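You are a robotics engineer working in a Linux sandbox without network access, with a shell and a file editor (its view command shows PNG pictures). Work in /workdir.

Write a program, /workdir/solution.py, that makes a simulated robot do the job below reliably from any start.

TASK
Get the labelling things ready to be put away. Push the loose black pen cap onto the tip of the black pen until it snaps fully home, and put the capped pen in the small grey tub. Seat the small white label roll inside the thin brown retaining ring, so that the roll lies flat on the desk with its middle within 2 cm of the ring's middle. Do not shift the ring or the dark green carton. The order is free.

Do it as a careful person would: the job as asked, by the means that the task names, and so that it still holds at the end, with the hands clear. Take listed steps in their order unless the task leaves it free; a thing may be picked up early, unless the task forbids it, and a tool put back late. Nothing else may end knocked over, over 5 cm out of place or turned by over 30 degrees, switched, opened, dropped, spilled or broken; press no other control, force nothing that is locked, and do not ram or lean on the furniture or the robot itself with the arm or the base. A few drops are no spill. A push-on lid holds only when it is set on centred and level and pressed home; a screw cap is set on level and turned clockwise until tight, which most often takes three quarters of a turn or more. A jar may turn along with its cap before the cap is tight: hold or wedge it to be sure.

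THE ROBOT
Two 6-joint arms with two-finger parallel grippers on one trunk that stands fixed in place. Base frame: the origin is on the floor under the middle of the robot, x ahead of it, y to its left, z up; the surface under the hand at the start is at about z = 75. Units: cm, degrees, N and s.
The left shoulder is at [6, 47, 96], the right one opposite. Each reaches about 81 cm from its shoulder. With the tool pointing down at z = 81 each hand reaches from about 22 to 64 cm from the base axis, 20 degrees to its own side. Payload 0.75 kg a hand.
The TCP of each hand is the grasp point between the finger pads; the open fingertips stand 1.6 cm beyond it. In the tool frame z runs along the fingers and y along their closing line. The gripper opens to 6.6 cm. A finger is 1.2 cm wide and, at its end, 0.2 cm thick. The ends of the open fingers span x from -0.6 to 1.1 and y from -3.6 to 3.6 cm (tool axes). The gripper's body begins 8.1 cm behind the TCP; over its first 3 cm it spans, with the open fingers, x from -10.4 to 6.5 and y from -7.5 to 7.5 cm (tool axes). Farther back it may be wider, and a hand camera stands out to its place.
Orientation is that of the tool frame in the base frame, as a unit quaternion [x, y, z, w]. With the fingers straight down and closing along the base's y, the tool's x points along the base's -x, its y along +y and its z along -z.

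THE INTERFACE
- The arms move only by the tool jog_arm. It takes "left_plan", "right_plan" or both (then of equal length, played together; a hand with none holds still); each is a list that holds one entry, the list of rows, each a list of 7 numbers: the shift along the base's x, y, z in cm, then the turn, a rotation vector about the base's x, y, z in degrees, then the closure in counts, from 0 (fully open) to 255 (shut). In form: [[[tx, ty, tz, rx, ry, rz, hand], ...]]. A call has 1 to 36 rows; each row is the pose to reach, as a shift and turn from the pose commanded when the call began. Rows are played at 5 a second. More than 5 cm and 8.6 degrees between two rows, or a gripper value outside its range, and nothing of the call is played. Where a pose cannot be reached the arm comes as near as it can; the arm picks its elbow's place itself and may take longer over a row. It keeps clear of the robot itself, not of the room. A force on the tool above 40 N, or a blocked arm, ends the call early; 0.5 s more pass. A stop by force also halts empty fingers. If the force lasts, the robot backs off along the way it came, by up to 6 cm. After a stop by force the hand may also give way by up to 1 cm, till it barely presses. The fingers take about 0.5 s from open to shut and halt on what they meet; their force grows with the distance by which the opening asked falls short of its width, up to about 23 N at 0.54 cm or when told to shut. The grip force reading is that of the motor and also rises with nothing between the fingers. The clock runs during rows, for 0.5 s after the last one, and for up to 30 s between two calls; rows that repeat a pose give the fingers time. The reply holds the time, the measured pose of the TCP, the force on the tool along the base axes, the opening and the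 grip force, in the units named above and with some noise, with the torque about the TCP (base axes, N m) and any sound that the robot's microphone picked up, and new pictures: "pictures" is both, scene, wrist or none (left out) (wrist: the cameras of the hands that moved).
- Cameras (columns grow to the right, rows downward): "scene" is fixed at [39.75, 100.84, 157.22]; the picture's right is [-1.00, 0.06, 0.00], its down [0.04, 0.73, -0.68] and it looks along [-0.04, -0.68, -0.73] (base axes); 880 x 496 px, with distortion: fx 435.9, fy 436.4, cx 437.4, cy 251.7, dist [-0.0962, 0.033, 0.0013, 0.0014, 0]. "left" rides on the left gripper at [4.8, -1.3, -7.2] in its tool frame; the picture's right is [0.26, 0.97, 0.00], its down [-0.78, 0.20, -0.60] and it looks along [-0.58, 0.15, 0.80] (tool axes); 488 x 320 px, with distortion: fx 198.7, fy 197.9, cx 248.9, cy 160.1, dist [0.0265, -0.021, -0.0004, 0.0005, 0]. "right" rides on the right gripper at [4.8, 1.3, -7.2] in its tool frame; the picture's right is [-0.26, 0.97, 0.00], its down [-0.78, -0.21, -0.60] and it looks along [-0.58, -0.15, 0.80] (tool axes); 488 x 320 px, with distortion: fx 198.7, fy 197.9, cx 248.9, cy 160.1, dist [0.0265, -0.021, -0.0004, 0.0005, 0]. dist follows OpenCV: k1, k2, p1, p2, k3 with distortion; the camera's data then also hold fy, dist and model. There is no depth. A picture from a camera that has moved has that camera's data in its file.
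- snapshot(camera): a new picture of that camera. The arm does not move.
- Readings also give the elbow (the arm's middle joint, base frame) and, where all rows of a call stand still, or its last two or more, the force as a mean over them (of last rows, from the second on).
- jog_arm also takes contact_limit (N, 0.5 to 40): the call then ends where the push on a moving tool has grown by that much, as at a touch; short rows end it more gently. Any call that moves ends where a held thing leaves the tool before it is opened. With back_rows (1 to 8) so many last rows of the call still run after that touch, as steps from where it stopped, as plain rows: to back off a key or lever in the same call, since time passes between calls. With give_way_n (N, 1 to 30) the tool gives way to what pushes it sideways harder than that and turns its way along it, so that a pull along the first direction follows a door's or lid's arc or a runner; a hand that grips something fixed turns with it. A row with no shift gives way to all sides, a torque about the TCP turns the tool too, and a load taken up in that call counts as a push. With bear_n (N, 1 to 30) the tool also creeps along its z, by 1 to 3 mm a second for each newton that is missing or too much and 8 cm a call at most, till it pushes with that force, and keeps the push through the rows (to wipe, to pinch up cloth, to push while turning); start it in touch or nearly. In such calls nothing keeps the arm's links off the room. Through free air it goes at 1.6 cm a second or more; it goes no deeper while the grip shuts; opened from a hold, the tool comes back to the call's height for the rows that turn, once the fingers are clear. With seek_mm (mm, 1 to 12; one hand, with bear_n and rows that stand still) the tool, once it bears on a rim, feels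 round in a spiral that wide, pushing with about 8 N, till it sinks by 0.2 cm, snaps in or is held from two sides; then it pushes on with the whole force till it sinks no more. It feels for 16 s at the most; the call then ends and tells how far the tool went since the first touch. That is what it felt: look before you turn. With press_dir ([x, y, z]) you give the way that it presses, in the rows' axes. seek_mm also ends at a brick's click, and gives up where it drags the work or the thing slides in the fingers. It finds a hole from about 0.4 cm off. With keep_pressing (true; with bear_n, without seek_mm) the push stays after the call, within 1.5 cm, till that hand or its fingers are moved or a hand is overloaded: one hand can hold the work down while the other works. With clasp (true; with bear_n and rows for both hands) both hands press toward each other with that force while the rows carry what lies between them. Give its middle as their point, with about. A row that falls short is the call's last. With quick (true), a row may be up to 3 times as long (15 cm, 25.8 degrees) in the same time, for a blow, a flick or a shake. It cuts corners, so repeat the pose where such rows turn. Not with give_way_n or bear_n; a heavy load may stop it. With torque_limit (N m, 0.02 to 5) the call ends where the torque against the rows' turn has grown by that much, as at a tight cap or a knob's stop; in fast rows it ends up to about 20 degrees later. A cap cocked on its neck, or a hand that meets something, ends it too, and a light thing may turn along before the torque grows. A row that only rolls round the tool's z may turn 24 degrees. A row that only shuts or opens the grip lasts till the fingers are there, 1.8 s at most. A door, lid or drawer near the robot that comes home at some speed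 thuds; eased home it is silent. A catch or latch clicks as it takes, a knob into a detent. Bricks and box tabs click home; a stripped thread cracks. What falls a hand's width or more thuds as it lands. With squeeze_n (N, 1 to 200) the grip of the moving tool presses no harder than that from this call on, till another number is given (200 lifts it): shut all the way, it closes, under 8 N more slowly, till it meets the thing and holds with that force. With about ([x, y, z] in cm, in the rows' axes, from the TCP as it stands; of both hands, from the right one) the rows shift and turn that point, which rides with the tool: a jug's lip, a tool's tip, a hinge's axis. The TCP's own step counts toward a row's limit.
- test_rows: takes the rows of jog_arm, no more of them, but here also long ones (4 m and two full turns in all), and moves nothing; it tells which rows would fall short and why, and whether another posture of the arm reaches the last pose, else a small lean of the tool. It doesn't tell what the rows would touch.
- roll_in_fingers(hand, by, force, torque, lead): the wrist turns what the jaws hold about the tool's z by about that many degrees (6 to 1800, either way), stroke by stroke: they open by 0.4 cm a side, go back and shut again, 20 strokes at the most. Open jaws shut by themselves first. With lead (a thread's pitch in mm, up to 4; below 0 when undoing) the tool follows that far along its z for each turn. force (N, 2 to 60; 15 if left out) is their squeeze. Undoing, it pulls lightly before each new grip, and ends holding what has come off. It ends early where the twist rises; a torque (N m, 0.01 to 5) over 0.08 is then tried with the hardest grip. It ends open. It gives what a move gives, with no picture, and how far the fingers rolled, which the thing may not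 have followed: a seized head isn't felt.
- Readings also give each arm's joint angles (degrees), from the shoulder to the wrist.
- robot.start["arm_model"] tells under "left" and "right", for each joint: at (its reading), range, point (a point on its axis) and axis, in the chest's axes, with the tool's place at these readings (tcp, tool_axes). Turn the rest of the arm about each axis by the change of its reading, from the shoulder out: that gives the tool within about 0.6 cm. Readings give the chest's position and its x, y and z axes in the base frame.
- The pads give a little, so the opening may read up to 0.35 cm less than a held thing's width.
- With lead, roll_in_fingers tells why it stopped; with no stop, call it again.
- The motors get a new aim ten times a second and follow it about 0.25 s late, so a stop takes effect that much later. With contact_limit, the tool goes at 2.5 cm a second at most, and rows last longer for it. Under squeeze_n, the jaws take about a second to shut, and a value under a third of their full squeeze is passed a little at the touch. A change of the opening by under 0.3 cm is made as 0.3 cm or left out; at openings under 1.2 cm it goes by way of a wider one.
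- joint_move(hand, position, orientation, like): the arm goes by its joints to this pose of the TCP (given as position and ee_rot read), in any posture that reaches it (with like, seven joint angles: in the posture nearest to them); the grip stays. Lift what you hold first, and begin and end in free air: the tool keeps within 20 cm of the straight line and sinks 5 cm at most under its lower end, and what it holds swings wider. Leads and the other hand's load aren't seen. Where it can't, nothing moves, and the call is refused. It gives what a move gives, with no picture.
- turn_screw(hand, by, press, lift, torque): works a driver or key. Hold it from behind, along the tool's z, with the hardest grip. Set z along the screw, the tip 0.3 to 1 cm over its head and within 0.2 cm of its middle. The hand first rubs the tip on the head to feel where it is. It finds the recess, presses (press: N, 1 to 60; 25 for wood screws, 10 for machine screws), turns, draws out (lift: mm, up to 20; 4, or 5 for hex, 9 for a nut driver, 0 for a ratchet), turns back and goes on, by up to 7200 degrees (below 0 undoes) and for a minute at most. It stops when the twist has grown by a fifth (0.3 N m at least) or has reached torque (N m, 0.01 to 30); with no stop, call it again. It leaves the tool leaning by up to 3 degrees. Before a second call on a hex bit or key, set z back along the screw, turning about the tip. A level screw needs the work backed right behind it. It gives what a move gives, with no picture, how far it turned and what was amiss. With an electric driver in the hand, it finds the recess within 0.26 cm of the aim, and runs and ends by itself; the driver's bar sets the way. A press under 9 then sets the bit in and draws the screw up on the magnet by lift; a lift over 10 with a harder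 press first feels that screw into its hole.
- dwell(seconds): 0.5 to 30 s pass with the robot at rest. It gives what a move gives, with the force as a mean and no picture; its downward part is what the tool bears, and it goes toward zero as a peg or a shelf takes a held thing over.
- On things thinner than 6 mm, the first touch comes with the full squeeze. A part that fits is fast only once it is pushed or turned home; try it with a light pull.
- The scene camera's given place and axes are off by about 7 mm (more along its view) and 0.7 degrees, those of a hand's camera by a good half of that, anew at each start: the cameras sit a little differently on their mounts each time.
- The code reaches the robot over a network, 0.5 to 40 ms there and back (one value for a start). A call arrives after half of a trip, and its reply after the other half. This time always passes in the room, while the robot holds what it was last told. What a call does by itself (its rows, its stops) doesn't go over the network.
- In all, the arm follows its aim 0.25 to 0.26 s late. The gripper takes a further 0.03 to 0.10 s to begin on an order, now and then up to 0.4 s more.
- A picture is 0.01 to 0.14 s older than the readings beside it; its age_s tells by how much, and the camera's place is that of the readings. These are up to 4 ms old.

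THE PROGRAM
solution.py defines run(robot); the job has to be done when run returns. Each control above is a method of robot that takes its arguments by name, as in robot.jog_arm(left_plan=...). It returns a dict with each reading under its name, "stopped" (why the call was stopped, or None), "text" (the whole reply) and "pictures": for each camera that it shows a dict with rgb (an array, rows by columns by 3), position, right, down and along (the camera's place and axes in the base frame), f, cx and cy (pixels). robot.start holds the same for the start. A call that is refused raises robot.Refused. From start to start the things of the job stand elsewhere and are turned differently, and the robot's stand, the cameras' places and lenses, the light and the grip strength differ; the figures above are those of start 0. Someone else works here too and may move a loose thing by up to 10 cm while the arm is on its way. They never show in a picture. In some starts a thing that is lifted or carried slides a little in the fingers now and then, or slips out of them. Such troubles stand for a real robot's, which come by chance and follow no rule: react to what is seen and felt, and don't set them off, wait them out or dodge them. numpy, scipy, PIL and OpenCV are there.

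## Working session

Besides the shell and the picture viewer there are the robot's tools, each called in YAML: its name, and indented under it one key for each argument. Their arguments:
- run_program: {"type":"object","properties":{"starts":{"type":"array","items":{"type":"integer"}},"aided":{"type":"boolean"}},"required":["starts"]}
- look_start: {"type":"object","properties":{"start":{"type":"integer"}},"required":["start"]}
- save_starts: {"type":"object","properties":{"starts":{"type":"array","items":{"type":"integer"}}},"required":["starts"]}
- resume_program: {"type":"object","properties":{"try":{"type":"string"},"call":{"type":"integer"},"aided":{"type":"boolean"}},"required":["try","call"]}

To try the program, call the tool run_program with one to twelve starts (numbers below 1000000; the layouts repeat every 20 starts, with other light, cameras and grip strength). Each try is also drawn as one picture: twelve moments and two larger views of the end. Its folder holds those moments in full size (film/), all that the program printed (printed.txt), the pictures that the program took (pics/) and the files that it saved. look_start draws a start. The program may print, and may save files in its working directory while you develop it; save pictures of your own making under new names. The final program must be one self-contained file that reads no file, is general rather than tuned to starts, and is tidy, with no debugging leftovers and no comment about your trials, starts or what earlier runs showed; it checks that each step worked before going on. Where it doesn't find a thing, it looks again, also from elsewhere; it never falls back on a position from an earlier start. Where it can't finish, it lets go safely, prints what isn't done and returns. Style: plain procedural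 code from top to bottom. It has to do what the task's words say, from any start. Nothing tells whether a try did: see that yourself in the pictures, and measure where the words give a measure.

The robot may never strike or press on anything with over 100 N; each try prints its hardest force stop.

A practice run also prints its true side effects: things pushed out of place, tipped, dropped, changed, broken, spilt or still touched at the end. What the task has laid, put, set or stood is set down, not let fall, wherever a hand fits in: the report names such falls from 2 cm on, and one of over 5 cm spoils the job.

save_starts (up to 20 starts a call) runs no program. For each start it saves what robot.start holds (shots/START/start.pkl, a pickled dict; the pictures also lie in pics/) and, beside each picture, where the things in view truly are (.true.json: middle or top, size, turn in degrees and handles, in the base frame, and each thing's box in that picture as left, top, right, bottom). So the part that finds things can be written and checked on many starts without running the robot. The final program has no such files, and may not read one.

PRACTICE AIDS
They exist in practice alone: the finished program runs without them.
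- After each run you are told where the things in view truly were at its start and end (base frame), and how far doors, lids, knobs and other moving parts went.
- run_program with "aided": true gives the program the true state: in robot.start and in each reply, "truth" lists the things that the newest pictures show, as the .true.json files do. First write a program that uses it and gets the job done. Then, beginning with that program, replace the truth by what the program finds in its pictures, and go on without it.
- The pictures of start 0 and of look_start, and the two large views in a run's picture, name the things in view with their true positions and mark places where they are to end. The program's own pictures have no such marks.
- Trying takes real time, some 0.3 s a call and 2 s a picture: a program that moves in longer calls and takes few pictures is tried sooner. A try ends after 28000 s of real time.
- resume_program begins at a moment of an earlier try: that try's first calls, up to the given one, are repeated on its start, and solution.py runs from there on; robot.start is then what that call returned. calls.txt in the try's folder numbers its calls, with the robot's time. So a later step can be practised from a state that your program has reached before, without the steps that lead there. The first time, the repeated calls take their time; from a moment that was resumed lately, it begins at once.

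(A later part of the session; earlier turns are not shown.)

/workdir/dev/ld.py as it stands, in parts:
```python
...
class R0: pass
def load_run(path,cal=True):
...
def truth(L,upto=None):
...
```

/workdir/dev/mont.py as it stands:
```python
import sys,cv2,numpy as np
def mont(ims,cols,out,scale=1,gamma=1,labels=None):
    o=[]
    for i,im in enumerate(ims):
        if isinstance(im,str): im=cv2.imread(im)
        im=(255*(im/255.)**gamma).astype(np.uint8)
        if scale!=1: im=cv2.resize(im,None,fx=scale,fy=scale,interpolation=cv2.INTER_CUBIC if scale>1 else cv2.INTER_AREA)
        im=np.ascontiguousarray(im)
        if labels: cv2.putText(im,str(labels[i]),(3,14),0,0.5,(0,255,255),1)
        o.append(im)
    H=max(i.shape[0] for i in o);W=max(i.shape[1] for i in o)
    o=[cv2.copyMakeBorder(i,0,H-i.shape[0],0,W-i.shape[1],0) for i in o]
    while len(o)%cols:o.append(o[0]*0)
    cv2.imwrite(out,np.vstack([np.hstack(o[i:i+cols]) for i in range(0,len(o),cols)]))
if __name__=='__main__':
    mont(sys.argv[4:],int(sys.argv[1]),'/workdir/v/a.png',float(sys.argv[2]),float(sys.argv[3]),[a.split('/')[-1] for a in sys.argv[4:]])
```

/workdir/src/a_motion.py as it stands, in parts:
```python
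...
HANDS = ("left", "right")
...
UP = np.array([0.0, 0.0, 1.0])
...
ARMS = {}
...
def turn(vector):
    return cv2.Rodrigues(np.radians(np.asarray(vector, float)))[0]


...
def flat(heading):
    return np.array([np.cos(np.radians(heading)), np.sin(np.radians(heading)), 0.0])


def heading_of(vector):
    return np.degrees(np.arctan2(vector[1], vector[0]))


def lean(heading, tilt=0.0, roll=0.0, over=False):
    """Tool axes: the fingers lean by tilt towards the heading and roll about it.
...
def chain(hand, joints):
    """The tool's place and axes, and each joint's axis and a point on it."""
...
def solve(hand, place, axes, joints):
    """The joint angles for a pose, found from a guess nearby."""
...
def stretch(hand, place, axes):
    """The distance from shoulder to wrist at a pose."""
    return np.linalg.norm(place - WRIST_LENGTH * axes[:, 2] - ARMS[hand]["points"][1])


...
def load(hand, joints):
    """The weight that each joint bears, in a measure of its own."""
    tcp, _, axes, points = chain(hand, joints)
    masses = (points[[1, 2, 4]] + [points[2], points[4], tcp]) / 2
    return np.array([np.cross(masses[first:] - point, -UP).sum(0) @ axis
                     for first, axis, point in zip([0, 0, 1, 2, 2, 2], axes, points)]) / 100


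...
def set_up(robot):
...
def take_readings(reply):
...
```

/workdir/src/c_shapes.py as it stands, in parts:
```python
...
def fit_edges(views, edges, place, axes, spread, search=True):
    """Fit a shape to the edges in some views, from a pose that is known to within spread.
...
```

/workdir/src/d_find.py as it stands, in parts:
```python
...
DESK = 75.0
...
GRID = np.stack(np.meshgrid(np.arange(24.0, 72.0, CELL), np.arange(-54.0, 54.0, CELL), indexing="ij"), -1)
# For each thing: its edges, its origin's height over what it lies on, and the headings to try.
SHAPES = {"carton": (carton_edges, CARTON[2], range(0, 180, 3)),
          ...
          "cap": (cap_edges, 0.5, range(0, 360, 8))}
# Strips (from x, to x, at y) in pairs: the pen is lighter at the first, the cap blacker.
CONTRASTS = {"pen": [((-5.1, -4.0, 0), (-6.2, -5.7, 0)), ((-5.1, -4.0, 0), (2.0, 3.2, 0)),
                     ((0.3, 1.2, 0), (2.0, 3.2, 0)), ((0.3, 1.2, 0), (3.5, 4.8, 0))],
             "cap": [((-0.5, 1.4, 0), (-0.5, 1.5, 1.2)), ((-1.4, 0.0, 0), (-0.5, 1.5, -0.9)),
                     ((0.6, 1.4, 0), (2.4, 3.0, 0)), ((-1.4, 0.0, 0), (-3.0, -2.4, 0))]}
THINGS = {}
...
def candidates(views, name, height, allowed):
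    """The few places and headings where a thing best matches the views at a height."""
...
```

View /workdir/v/a.png

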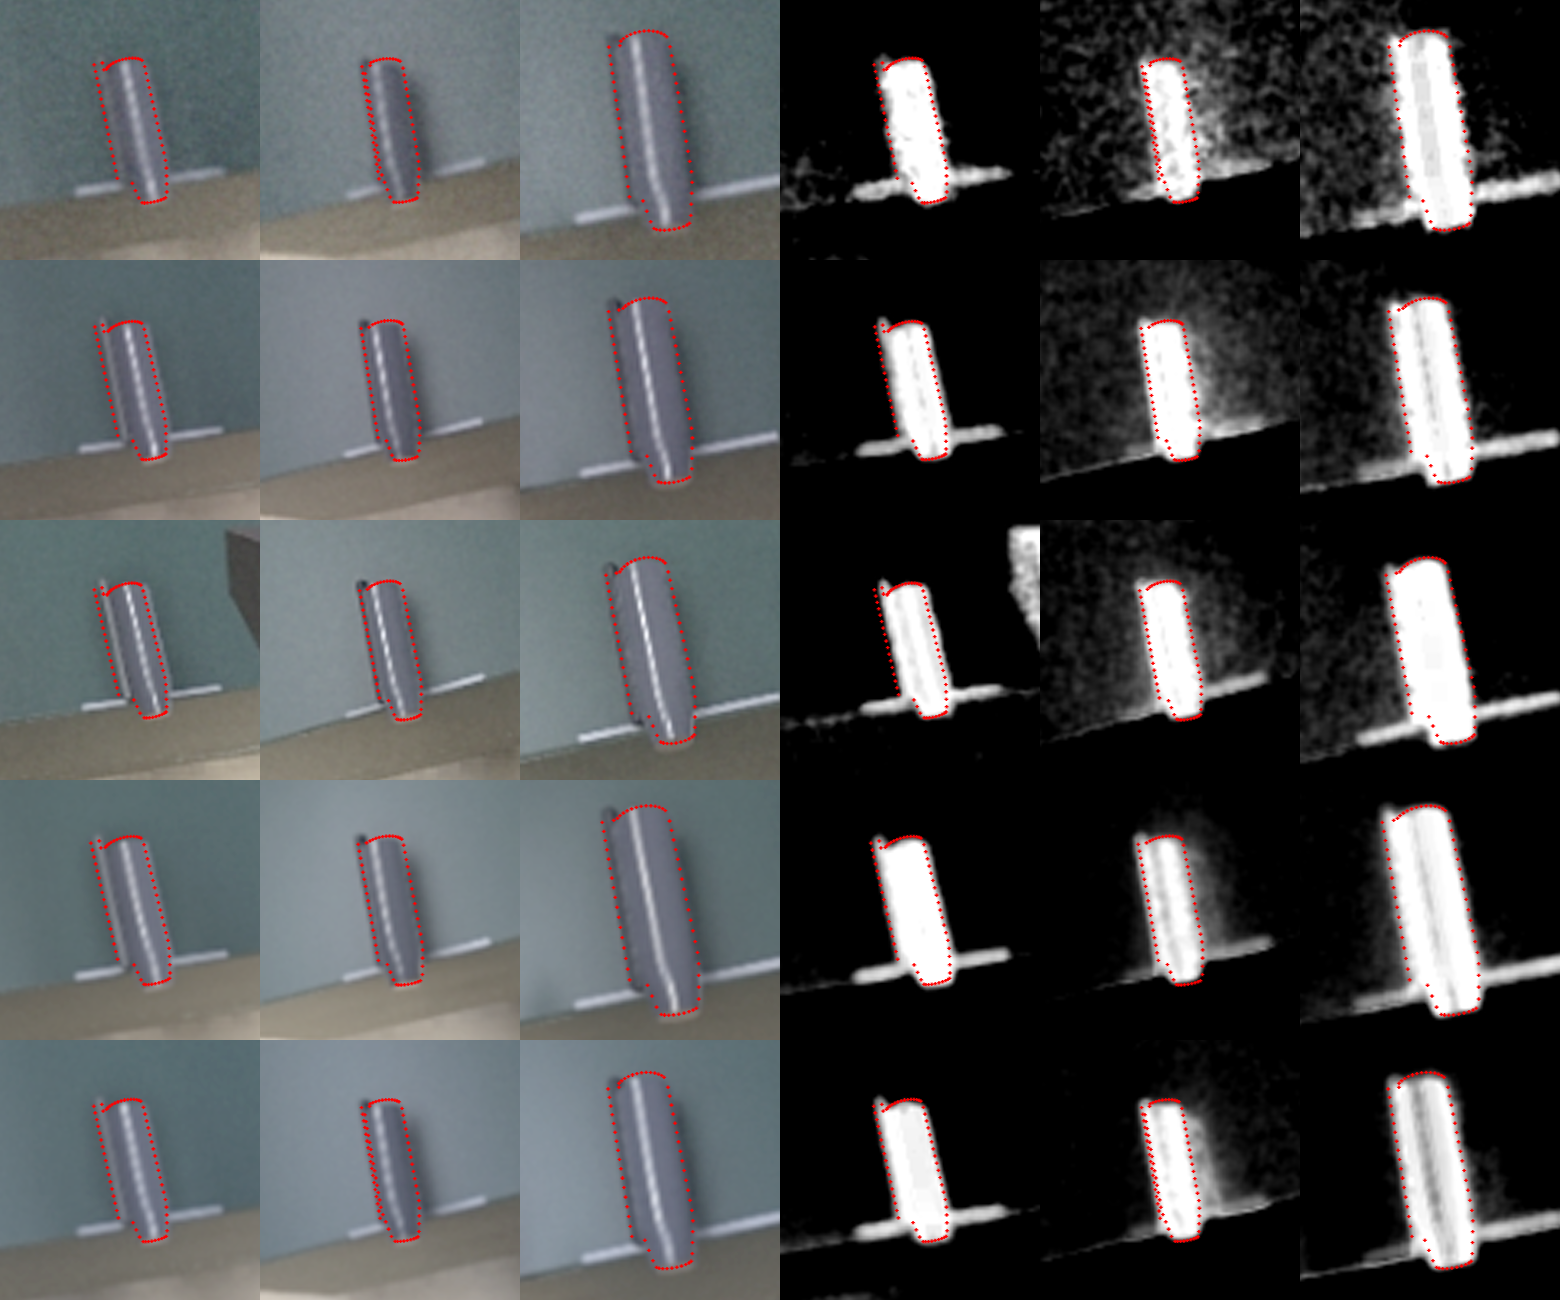

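```bash
cd /workdir; cat >> src/d_find.py <<'E'


def rests(name):
    """The levels that a thing may lie on, each with the cells of the grid where it may."""
    free = (GRID[..., 0] > 28) & (GRID[..., 0] < 68)
    if name == "carton":
        return [(DESK, free)]
    place, axes = THINGS["carton"]
    on_carton = (np.abs((GRID - place[:2]) @ axes[:2, :2]) < CARTON[:2] / 2).all(2)
    if name == "cap" and "pen" in THINGS:
        pen, pen_axes = THINGS["pen"]
        free &= (np.abs((GRID - pen[:2]) @ pen_axes[:2, :2]) > [6.0, 0.9]).any(2)
    levels = [(place[2] - CARTON[2], free & ~on_carton)]
    return levels + [(place[2], free & on_carton)] * (name in CONTRASTS)


def find(views, name):
    """Find a thing in some views and note where it is. Tells whether it was found."""
    edges, rise, _, least_score, least_support = SHAPES[name]
    height_spread = 0.12 if name in CONTRASTS else 0.3
    fits = []
    for level, allowed in rests(name):
        for place, heading, score in candidates(views, name, level + rise, allowed):
            for roll in (-22, -158) if name == "cap" else (0,):
                if score > least_score:
                    fit = fit_edges(views, edges, place, turn(UP * heading) @ turn(AXIS * roll),
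                                    [0.25, 0.25, height_spread, 0.5, 0.5, 3])
                    fits.append((fit[2] * score ** 0.3, fit))
    fits = [(worth, fit) for worth, fit in fits if fit[2] > least_support]
    if fits:
        THINGS[name] = max(fits, key=lambda item: item[0])[1][:2]
    return bool(fits)
E
python - <<'E'
s=open('src/d_find.py').read()
a=s.index('# For each thing'); b=s.index('# Strips')
s=s[:a]+'''# For each thing: its edges, its origin's height over what it lies on, the headings to try,
# and the least match and edge strength that count as found.
SHAPES = {"carton": (carton_edges, CARTON[2], range(0, 180, 3), 0.25, 0.55),
          "tub": (tub_edges, TUB[2], range(0, 180, 4), 0.3, 0.5),
          "roll": (roll_edges, ROLL_HEIGHT, [0], 0.35, 0.55),
          "ring": (ring_edges, 0.1, [0], 0.2, 0.4),
          "pen": (pen_edges, 0.5, range(0, 360, 3), 0.17, 0.56),
          "cap": (cap_edges, 0.5, range(0, 360, 8), 0.22, 0.62)}
'''+s[b:]
open('src/d_find.py','w').write(s)
E
python - <<'E'
import sys,time; sys.path.insert(0,'/workdir/dev')
from ld import *
L,V=load_run('runs/008_start5')
for c in ((48,0),(48,-5),(53,5),(53,0),(53,-5)):
    for hand,off,hd,g in (('left',(4,4.2),0,0.9),('right',(-0.2,-3.8),90,-0.6)):
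        p=np.r_[np.add(c,off),85.8]+g*flat(hd)
        print(c,hand,[[round(float(stretch(hand,p-lean(hd,t,r,True)@[-.12,0,1.6]-0.35*UP,lean(hd,t,r,True))),1) for r in (0,-10,-20)] for t in (35,45,55)])
for s in (0,14,10,18,5):
    L,V=load_run(f'runs/008_start{s}'); T=truth(L); THINGS.clear(); t=time.time()
    print(s,[(n,find(V[:16],n) and (THINGS[n][0]-T[n][0]).round(1).tolist(),round(float(heading_of(THINGS[n][1][:,0])))) for n in SHAPES],round(time.time()-t))
    print(find(V[16:18],'pen'),THINGS['pen'][0]-T['pen'][0],THINGS['pen'][1][:,0],fit_edges(V[16:19],carton_edges,*THINGS['carton'],[.3,.3,.3,.3,.3,1])[0]-T['carton'][0],fit_edges(V[16:19],pen_edges,*THINGS['pen'],[.2,.2,.3,0,.5,1])[0]-T['pen'][0])
E
```

```text
(48, 0) left [[55.5, 53.1, 50.8], [53.5, 51.3, 49.3], [51.9, 50.1, 48.4]]
(48, 0) right [[52.1, 49.7, 47.3], [50.2, 48.0, 45.9], [48.7, 46.9, 45.1]]
(48, -5) left [[59.4, 56.9, 54.5], [57.5, 55.3, 53.2], [56.1, 54.2, 52.4]]
(48, -5) right [[49.4, 46.8, 44.2], [47.7, 45.3, 43.0], [46.4, 44.4, 42.5]]
(53, 5) left [[55.2, 53.1, 51.1], [52.9, 51.0, 49.2], [51.0, 49.5, 47.9]]
(53, 5) right [[59.1, 56.6, 54.3], [57.1, 54.9, 52.8], [55.6, 53.8, 52.0]]
(53, 0) left [[58.7, 56.5, 54.3], [56.6, 54.6, 52.6], [54.8, 53.2, 51.6]]
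(53, 0) right [[56.2, 53.6, 51.1], [54.5, 52.2, 49.9], [53.1, 51.2, 49.3]]
(53, -5) left [[62.5, 60.1, 57.8], [60.4, 58.3, 56.3], [58.8, 57.1, 55.4]]
(53, -5) right [[53.7, 51.0, 48.3], [52.1, 49.7, 47.4], [50.9, 48.9, 47.0]]Traceback (most recent call last):
  File "<stdin>", line 10, in <module>
  File "/workdir/src/d_find.py", line 110, in find
    for place, heading, score in candidates(views, name, level + rise, allowed):
                                 ~~~~~~~~~~^^^^^^^^^^^^^^^^^^^^^^^^^^^^^^^^^^^^
  File "/workdir/src/d_find.py", line 68, in candidates
    edges, _, headings = SHAPES[name]
    ^^^^^^^^^^^^^^^^^^
ValueError: too many values to unpack (expected 3)
```

```bash
cd /workdir; sed -i 's/edges, _, headings = SHAPES\[name\]/edges, _, headings = SHAPES[name][:3]/' src/d_find.py
python - <<'E'
import sys,time; sys.path.insert(0,'/workdir/dev')
from ld import *
for s in (0,14,10,18,5):
    L,V=load_run(f'runs/008_start{s}'); T=truth(L); THINGS.clear(); t=time.time()
    print(s,[(n,find(V[:16],n) and (THINGS[n][0]-T[n][0]).round(1).tolist(),round(float(heading_of(THINGS[n][1][:,0])))) for n in SHAPES],round(time.time()-t))
    print(find(V[16:18],'pen'),THINGS['pen'][0]-T['pen'][0],THINGS['pen'][1][:,0],fit_edges(V[16:19],carton_edges,*THINGS['carton'],[.3,.3,.3,.3,.3,1])[0]-T['carton'][0],fit_edges(V[16:19],pen_edges,*THINGS['pen'],[.2,.2,.3,0,.5,1])[0]-T['pen'][0])
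E
```

```text
0 [('carton', [-0.1, -0.2, -0.0], 0), ('tub', [-0.0, -0.3, -0.1], 141), ('roll', [-0.1, 0.0, -0.1], 0), ('ring', [-0.1, -0.0, 0.0], 0), ('pen', [-0.2, -0.5, 0.0], 0), ('cap', [-0.0, -0.3, 0.0], 90)] 17
True [-0.26 -0.57 -0.07] [ 1.   -0.01  0.01] [-0.26 -0.56 -0.04] [-0.28 -0.57 -0.04]
14 [('carton', [0.1, 0.1, -0.2], 0), ('tub', [-0.1, -0.0, -0.2], 132), ('roll', [0.1, 0.2, -0.1], 0), ('ring', [0.1, 0.2, -0.3], 0), ('pen', [-0.0, -0.0, -0.2], 0), ('cap', [0.0, -0.2, 0.0], 91)] 12
True [-0.03 -0.1  -0.29] [1.   0.   0.01] [ 0.02 -0.12 -0.15] [-0.03 -0.09 -0.26]
10 [('carton', [1.1, 0.2, -0.2], 0), ('tub', [1.0, 0.3, -0.3], 152), ('roll', [1.0, 0.2, -0.1], 0), ('ring', [1.1, 0.2, -0.2], 0), ('pen', [1.0, 0.2, -0.2], 0), ('cap', [1.0, -0.1, 0.0], 91)] 16
True [ 0.97  0.08 -0.24] [1. 0. 0.] [ 0.97  0.13 -0.16] [ 0.97  0.12 -0.28]
18 [('carton', [-0.1, -0.1, 0.0], 0), ('tub', [-0.1, 0.1, -0.4], 138), ('roll', [-0.0, -0.1, 0.1], 0), ('ring', [0.0, -0.1, 0.0], 0), ('pen', [-0.2, -0.1, 0.1], 0), ('cap', [0.1, -0.4, 0.1], 89)] 14
True [-0.16 -0.17  0.02] [ 1.   -0.01  0.01] [-0.17 -0.17  0.16] [-0.19 -0.17  0.05]
5 [('carton', [-0.0, 0.3, -0.2], 0), ('tub', [-0.1, 0.3, -0.3], 38), ('roll', [0.1, 0.3, -0.1], 0), ('ring', [0.1, 0.2, -0.2], 0), ('pen', [-0.1, 0.3, -0.1], 0), ('cap', [0.1, 0.0, -0.1], 90)] 16
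True [-0.18  0.14 -0.26] [1.   0.   0.01] [-0.12  0.15 -0.15] [-0.19  0.17 -0.24]
```

```bash
cd /workdir; cat > dev/an12.py <<'E'
import sys,time; sys.path.insert(0,'/workdir/dev')
from ld import *
for run in ('007_start8','008_start10'):
  L=pickle.load(open(f'runs/{run}/log.pkl','rb')); r=R0(); r.start=L[0][2]; set_up(r)
  D={h:[] for h in HANDS}
  for n,kw,o,ex in L[1:]:
    if n!='jog_arm': continue
    take_readings(o)
    for h in HANDS:
        if h+'_plan' in kw:
            a=ARMS[h]; p,R=chain(h,a['aim'])[:2]; row=kw[h+'_plan'][0][-1]
            a['aim']=solve(h,p+row[:3],turn(row[3:6])@R,a['read'])
            tcp,_,ax,pt=chain(h,a['read']); F=np.array(o[h+'_wrist_force']); M=np.array(o[h+'_wrist_torque'])
            tau=np.cross(ax,tcp-pt)@F/100+ax@M
            D[h].append((tau,a['aim']-a['read'],load(h,a['read'])))
  for h in HANDS:
    t,e,l=map(np.array,zip(*D[h]))
    for j in range(6):
        A=np.c_[e[:,j],l[:,j],np.ones(len(e))]; x=np.linalg.lstsq(A,t[:,j],rcond=None)[0]
        print(run,h,j,x,'res',(A@x-t[:,j]).std().round(2),'tau sd',t[:,j].std().round(2),'max',np.abs(t[:,j]).max().round(2))
E
python dev/an12.py
```

```text
007_start8 left 0 [-0.88  0.    0.1 ] res 1.73 tau sd 1.74 max 3.87
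007_start8 left 1 [-1.21  2.21 -3.38] res 1.76 tau sd 2.35 max 5.29
007_start8 left 2 [ -5.53 -24.33   7.14] res 2.3 tau sd 3.65 max 5.78
007_start8 left 3 [0.07 2.42 0.01] res 0.44 tau sd 0.46 max 1.08
007_start8 left 4 [  2.19 -11.22  -0.86] res 2.69 tau sd 2.81 max 5.24
007_start8 left 5 [ -0.01 -91.66   0.01] res 0.05 tau sd 0.06 max 0.13
007_start8 right 0 [-1.23  0.   -0.16] res 1.18 tau sd 1.2 max 3.17
007_start8 right 1 [-2.03 -1.76 -1.24] res 1.27 tau sd 2.44 max 4.96
007_start8 right 2 [-4.91 12.43 -6.4 ] res 1.48 tau sd 2.6 max 5.54
007_start8 right 3 [ 0.14  2.   -0.14] res 0.52 tau sd 0.55 max 1.08
007_start8 right 4 [-0.38 -0.36 -0.31] res 1.62 tau sd 1.63 max 3.75
007_start8 right 5 [  -0.02 -344.03   -0.02] res 0.06 tau sd 0.06 max 0.15
008_start10 left 0 [-0.13  0.    0.03] res 1.23 tau sd 1.23 max 2.69
008_start10 left 1 [-1.07  1.46 -2.55] res 1.26 tau sd 1.53 max 3.15
008_start10 left 2 [ -9.82 -93.5   34.94] res 2.22 tau sd 3.54 max 4.84
008_start10 left 3 [ 0.64 -1.35 -0.14] res 0.31 tau sd 0.41 max 0.84
008_start10 left 4 [-1.66 24.02 -0.1 ] res 2.4 tau sd 2.48 max 3.64
008_start10 left 5 [   0.01 -424.83    0.01] res 0.05 tau sd 0.05 max 0.11
008_start10 right 0 [-0.46  0.   -0.09] res 1.82 tau sd 1.82 max 3.9
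008_start10 right 1 [-0.78  3.74 -3.89] res 0.83 tau sd 1.21 max 2.32
008_start10 right 2 [ -5.88 -35.56  11.59] res 1.99 tau sd 3.58 max 4.91
008_start10 right 3 [ 0.47 -3.89 -0.16] res 0.41 tau sd 0.49 max 0.85
008_start10 right 4 [ 0.67 -4.04 -0.89] res 2.88 tau sd 2.89 max 4.34
008_start10 right 5 [  -0.06 -877.87   -0.  ] res 0.04 tau sd 0.07 max 0.12
```

```bash
cd /workdir && ls -la . src dev runs | head -100 && cat src/a_motion.py
```

```text
.:
total 68
drwxr-xr-x  9 agent agent  4096 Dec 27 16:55 .
drwxr-xr-x 22 root  root   4096 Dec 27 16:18 ..
drwxr-xr-x  2 agent agent  4096 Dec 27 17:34 dev
drwxr-xr-x  2 agent agent  4096 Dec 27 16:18 pics
drwxr-xr-x 15 agent agent  4096 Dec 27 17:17 runs
drwxr-xr-x 22 agent agent  4096 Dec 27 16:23 shots
-rw-r--r--  1 agent agent 25546 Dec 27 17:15 solution.py
drwxr-xr-x  2 agent agent  4096 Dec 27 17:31 src
drwxr-xr-x  3 agent agent  4096 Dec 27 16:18 start0
drwxr-xr-x  2 agent agent  4096 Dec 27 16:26 v

dev:
total 112
drwxr-xr-x 2 agent agent 4096 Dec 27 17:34 .
drwxr-xr-x 9 agent agent 4096 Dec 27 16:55 ..
-rw-r--r-- 1 agent agent  768 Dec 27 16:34 an1.py
-rw-r--r-- 1 agent agent 1221 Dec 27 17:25 an10.py
-rw-r--r-- 1 agent agent 1028 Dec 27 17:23 an11.py
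-rw-r--r-- 1 agent agent 1005 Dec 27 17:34 an12.py
-rw-r--r-- 1 agent agent 2300 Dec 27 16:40 an2.py
-rw-r--r-- 1 agent agent 1253 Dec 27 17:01 an3.py
-rw-r--r-- 1 agent agent 2390 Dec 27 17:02 an4.py
-rw-r--r-- 1 agent agent 2575 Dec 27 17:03 an5.py
-rw-r--r-- 1 agent agent 2052 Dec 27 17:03 an6.py
-rw-r--r-- 1 agent agent  750 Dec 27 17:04 an7.py
-rw-r--r-- 1 agent agent  840 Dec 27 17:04 an8.py
-rw-r--r-- 1 agent agent  686 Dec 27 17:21 an9.py
-rw-r--r-- 1 agent agent 4335 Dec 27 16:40 ba.py
-rw-r--r-- 1 agent agent 2355 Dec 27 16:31 base.py
-rw-r--r-- 1 agent agent  948 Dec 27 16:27 chk.py
-rw-r--r-- 1 agent agent 1256 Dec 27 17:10 crop.py
-rw-r--r-- 1 agent agent 3585 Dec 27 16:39 fing.py
-rw-r--r-- 1 agent agent 1077 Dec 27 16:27 geo.py
-rw-r--r-- 1 agent agent 1176 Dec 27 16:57 harness.py
-rw-r--r-- 1 agent agent 1384 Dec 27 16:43 kin.py
-rw-r--r-- 1 agent agent 1276 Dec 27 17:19 ld.py
-rw-r--r-- 1 agent agent  901 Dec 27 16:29 mont.py
-rw-r--r-- 1 agent agent 1144 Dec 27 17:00 show.py
-rw-r--r-- 1 agent agent 2191 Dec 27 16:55 t1.py
-rw-r--r-- 1 agent agent 1452 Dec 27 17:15 t2.py

runs:
total 60
drwxr-xr-x 15 agent agent 4096 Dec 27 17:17 .
drwxr-xr-x  9 agent agent 4096 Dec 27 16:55 ..
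drwxr-xr-x  4 agent agent 4096 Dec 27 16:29 002_start8
drwxr-xr-x  4 agent agent 4096 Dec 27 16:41 003_start5
drwxr-xr-x  4 agent agent 4096 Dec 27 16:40 003_start8
drwxr-xr-x  4 agent agent 4096 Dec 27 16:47 004_start8
drwxr-xr-x  4 agent agent 4096 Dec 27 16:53 005_start11
drwxr-xr-x  4 agent agent 4096 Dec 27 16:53 005_start17
drwxr-xr-x  4 agent agent 4096 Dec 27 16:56 006_start8
drwxr-xr-x  4 agent agent 4096 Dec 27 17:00 007_start8
drwxr-xr-x  4 agent agent 4096 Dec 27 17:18 008_start0
drwxr-xr-x  4 agent agent 4096 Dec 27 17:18 008_start10
drwxr-xr-x  4 agent agent 4096 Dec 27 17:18 008_start14
drwxr-xr-x  4 agent agent 4096 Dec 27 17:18 008_start18
drwxr-xr-x  4 agent agent 4096 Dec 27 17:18 008_start5

src:
total 56
drwxr-xr-x 2 agent agent  4096 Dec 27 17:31 .
drwxr-xr-x 9 agent agent  4096 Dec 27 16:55 ..
-rw-r--r-- 1 agent agent 11004 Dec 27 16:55 a_motion.py
-rw-r--r-- 1 agent agent 12636 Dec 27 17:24 b_camera.py
-rw-r--r-- 1 agent agent  8700 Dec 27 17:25 c_shapes.py
-rw-r--r-- 1 agent agent  6691 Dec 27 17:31 d_find.py
"""Cap the pen, lay it in the tub, and seat the label roll in its ring.

Units are cm and degrees. Poses are true poses in the base frame: the joint
offsets and the hand cameras' mounts are calibrated from pictures first.
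"""
import itertools

import cv2
import numpy as np
from scipy.ndimage import map_coordinates
from scipy.optimize import least_squares
from scipy.spatial.transform import Rotation

HANDS = ("left", "right")
SIDE = {"left": 1, "right": -1}
UP = np.array([0.0, 0.0, 1.0])
JOINTS = [0, 1, 3, 4, 5, 6]
OPEN, SHUT = 0, 255
FULL_GAP = 6.6
WRIST_LENGTH = 20.0
REACH = 57.5

# A joint rests SAG * load from its aim, give or take its friction band.
SAG = np.array([0.0, 1.5, 0.95, 4.6, 2.0, 0.0])
BAND = np.array([0.13, 0.5, 0.36, 0.15, 0.22, 0.15])
BAND_BY_LOAD = np.array([0.0, 0.68, 0.0, 0.0, 0.0, 0.0])

ARMS = {}


class Trouble(Exception):
    """A step that could not be done."""


# ---------------------------------------------------------------- kinematics

def turn(vector):
    return cv2.Rodrigues(np.radians(np.asarray(vector, float)))[0]


def turn_of(matrix):
    return Rotation.from_matrix(matrix).as_rotvec(degrees=True)


def unit(vector):
    vector = np.asarray(vector, float)
    return vector / np.maximum(np.linalg.norm(vector, axis=-1, keepdims=True), 1e-12)


def flat(heading):
    return np.array([np.cos(np.radians(heading)), np.sin(np.radians(heading)), 0.0])


def heading_of(vector):
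    return np.degrees(np.arctan2(vector[1], vector[0]))


def lean(heading, tilt=0.0, roll=0.0, over=False):
    """Tool axes: the fingers lean by tilt towards the heading and roll about it.

    The hand camera rides under the fingers, or above them with over.
    """
    down = np.diag([1.0, -1.0, -1.0] if over else [-1.0, 1.0, -1.0])
    return turn([0, 0, heading]) @ turn([roll, 0, 0]) @ turn([0, -tilt, 0]) @ down


def chain(hand, joints):
    """The tool's place and axes, and each joint's axis and a point on it."""
    arm = ARMS[hand]
    rot, shift, axes, points = np.eye(3), np.zeros(3), [], []
    for axis, point, angle in zip(arm["axes"], arm["points"], joints - arm["at"]):
        axes.append(rot @ axis)
        points.append(rot @ point + shift)
        step = turn(axis * angle)
        shift = shift + rot @ (point - step @ point)
        rot = rot @ step
    return rot @ arm["tcp"] + shift, rot @ arm["tool"], np.array(axes), np.array(points)


def solve(hand, place, axes, joints):
    """The joint angles for a pose, found from a guess nearby."""
    joints = np.array(joints, float)
    for _ in range(60):
        now, now_axes, hinges, points = chain(hand, joints)
        error = np.r_[place - now, np.radians(turn_of(axes @ now_axes.T)) * WRIST_LENGTH]
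        if np.abs(error).max() < 1e-3:
            break
        jac = np.c_[np.cross(hinges, now - points), hinges * WRIST_LENGTH].T
        step = np.degrees(np.linalg.solve(jac.T @ jac + 0.05 * np.eye(6), jac.T @ error))
        joints += step * min(1.0, 10.0 / max(np.abs(step).max(), 1e-9))
    return joints


def stretch(hand, place, axes):
    """The distance from shoulder to wrist at a pose."""
    return np.linalg.norm(place - WRIST_LENGTH * axes[:, 2] - ARMS[hand]["points"][1])


def posture(hand, place, axes):
    """Joint angles for a pose with elbow and wrist bent their usual way, or None."""
    if stretch(hand, place, axes) > REACH:
        return None
    arm = ARMS[hand]
    joints = np.array([0.0, 25.0, 75.0, 0.0, 0.0, 0.0])
    wrist = place - WRIST_LENGTH * axes[:, 2]
    joints[0] = -SIDE[hand] * heading_of(wrist - arm["points"][1])
    straight = chain(hand, joints)
    for _ in range(8):
        _, _, hinges, points = straight
        jac = np.cross(hinges[:3], points[4] - points[:3]).T
        joints[:3] += np.clip(np.degrees(np.linalg.lstsq(jac, wrist - points[4], rcond=None)[0]), -20, 20)
        straight = chain(hand, joints)
    _, tool, hinges, _ = straight
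    swing = np.cross(tool[:, 2], axes[:, 2])
    joints[3] = np.degrees(np.arctan2(np.cross(hinges[4], swing) @ hinges[3], hinges[4] @ swing))
    joints[4] = np.degrees(np.arccos(np.clip(tool[:, 2] @ axes[:, 2], -1, 1)))
    _, tool, hinges, _ = chain(hand, joints)
    joints[5] = turn_of(axes @ tool.T) @ hinges[5]
    joints = solve(hand, place, axes, joints)
    low, high = (arm["range"] + arm["offset"][:, None]).T
    if np.any(joints < low + 4) or np.any(joints > high - 4) or joints[4] < 15:
        return None
    return joints


def pose(hand):
    """Where the tool truly is."""
    return chain(hand, ARMS[hand]["read"] + ARMS[hand]["offset"])[:2]


def load(hand, joints):
    """The weight that each joint bears, in a measure of its own."""
    tcp, _, axes, points = chain(hand, joints)
    masses = (points[[1, 2, 4]] + [points[2], points[4], tcp]) / 2
    return np.array([np.cross(masses[first:] - point, -UP).sum(0) @ axis
                     for first, axis, point in zip([0, 0, 1, 2, 2, 2], axes, points)]) / 100


# -------------------------------------------------------------------- motion

def set_up(robot):
    chest = np.array(robot.start["chest position"], float)
    for hand in HANDS:
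        model = robot.start["arm_model"][hand]
        left, _, right = np.linalg.svd(np.array(model["tool_axes"]).T)
        ARMS[hand] = dict(
            at=np.array(model["at"])[JOINTS], range=np.array(model["range"])[JOINTS],
            axes=unit(np.array(model["axis"])[JOINTS]), points=np.array(model["point"])[JOINTS] + chest,
            tcp=model["tcp"] + chest, tool=left @ right, offset=np.zeros(6), mount=np.zeros(6), grip=OPEN)
    take_readings(robot.start)
    for hand in HANDS:
        forget_aim(hand)


def take_readings(reply):
    for hand in HANDS:
        axes = Rotation.from_quat(reply[hand + "_ee_rot"]).as_matrix()
        guess = np.array(reply[hand + "_joint angles"])[JOINTS]
        ARMS[hand]["read"] = solve(hand, np.array(reply[hand + "_position"]), axes, guess)
        ARMS[hand]["gap"] = reply[hand + "_finger_gap"]
    return reply


def forget_aim(hand):
    """Guess the commanded pose anew, as after a call that was cut short."""
    arm = ARMS[hand]
    arm["aim"] = arm["read"] - SAG * load(hand, arm["read"])
    arm["way"] = np.zeros(6)
    arm["bias"] = np.zeros(6)


def lag(hand, joints, way):
    """How far the joints will rest from their aims when they come that way."""
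    weight = load(hand, joints)
    return ARMS[hand]["bias"] + SAG * weight - way * (BAND + BAND_BY_LOAD * np.abs(weight))


def rows_for(hand, aims, grip):
    place, axes = chain(hand, ARMS[hand]["aim"])[:2]
    poses = [chain(hand, aim)[:2] for aim in aims]
    return [[[*map(float, p - place), *map(float, turn_of(a @ axes.T)), int(grip)] for p, a in poses]]


def row_size(hand, first, second):
    """A step between two aims, as a share of the largest that a row may make."""
    (p, a), (q, b) = chain(hand, first)[:2], chain(hand, second)[:2]
    return max(np.linalg.norm(q - p) / 4.8, np.linalg.norm(turn_of(b @ a.T)) / 8.2)


def follow(robot, paths, **options):
    """Lead the joints along paths of readings, with aims that make up for friction."""
    aims = {hand: [ARMS[hand]["aim"]] for hand in paths}
    last = {hand: ARMS[hand]["read"] for hand in paths}
    for step in zip(*paths.values()):
        wanted = {}
        for hand, joints in zip(paths, step):
            arm = ARMS[hand]
            moves = np.abs(joints - last[hand]) > 0.03
            arm["way"] = np.where(moves, np.sign(joints - last[hand]), arm["way"])
            last[hand] = np.where(moves, joints, last[hand])
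            wanted[hand] = joints - lag(hand, joints, arm["way"])
        parts = int(np.ceil(max(row_size(hand, aims[hand][-1], wanted[hand]) for hand in paths) + 1e-6))
        for hand in paths:
            aims[hand] += list(np.linspace(aims[hand][-1], wanted[hand], parts + 1)[1:])
    count = len(next(iter(aims.values())))
    for first in range(1, count, 36):
        plans = {hand + "_plan": rows_for(hand, aims[hand][first:first + 36], ARMS[hand]["grip"])
                 for hand in paths}
        reply = take_readings(robot.jog_arm(**plans, **options))
        if reply["stopped"]:
            for hand in paths:
                forget_aim(hand)
            return reply
        for hand in paths:
            ARMS[hand]["aim"] = aims[hand][first:first + 36][-1]
    for hand, path in paths.items():
        ARMS[hand]["bias"] += np.clip(ARMS[hand]["read"] - path[-1], -0.6, 0.6) * 0.8
    return reply


def eased(count):
    share = np.arange(1, count + 1) / count
    return 0.25 * share + 0.75 * (1 - np.cos(np.pi * share)) / 2


def swing(robot, goals):
    """Go through free air by the joints to poses, given by hand."""
    ends = {}
    for hand, (place, axes) in goals.items():
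        joints = posture(hand, np.asarray(place, float), axes)
        if joints is None:
            raise Trouble(f"the {hand} hand cannot reach {np.round(place)}")
        ends[hand] = joints - ARMS[hand]["offset"]
    count = 2 + int(max(np.abs((ends[h] - ARMS[h]["read"]) / [2.5, 2.5, 4, 6, 5, 6]).max() for h in ends))
    return follow(robot, {hand: [ARMS[hand]["read"] + (end - ARMS[hand]["read"]) * share
                                 for share in eased(count)] for hand, end in ends.items()})


def glide(robot, goals, speed=8.0, **options):
    """Go in straight lines to poses, given by hand."""
    moves = {}
    for hand, (place, axes) in goals.items():
        start, start_axes = pose(hand)
        moves[hand] = start, start_axes, place - start, turn_of(axes @ start_axes.T)
    count = 1 + int(max(max(np.linalg.norm(shift) * 5 / speed, np.linalg.norm(twist) * 1.8 / speed)
                        for _, _, shift, twist in moves.values()))
    paths = {}
    for hand, (start, start_axes, shift, twist) in moves.items():
        joints, paths[hand] = ARMS[hand]["read"] + ARMS[hand]["offset"], []
        for share in eased(count):
            joints = solve(hand, start + shift * share, turn(twist * share) @ start_axes, joints)
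            paths[hand].append(joints - ARMS[hand]["offset"])
    return follow(robot, paths, **options)


def settle(robot, goals, within=0.08, speed=8.0):
    """Glide to poses and correct till the tools are there. Tells whether they are."""
    for _ in range(8):
        if glide(robot, goals, speed)["stopped"]:
            return False
        goals = {hand: goal for hand, goal in goals.items()
                 if np.linalg.norm(pose(hand)[0] - goal[0]) > within
                 or np.linalg.norm(turn_of(pose(hand)[1] @ goal[1].T)) > 10 * within}
        if not goals:
            return True
    return all(np.linalg.norm(pose(hand)[0] - goal[0]) < 3 * within for hand, goal in goals.items())


def counts_for(gap):
    return int(round(SHUT * (1 - gap / FULL_GAP)))


def set_grip(robot, hand, counts, **options):
    ARMS[hand]["grip"] = counts
    rows = [[[0.0] * 6 + [counts]] * 3]
    return take_readings(robot.jog_arm(**{hand + "_plan": rows}, **options))
```

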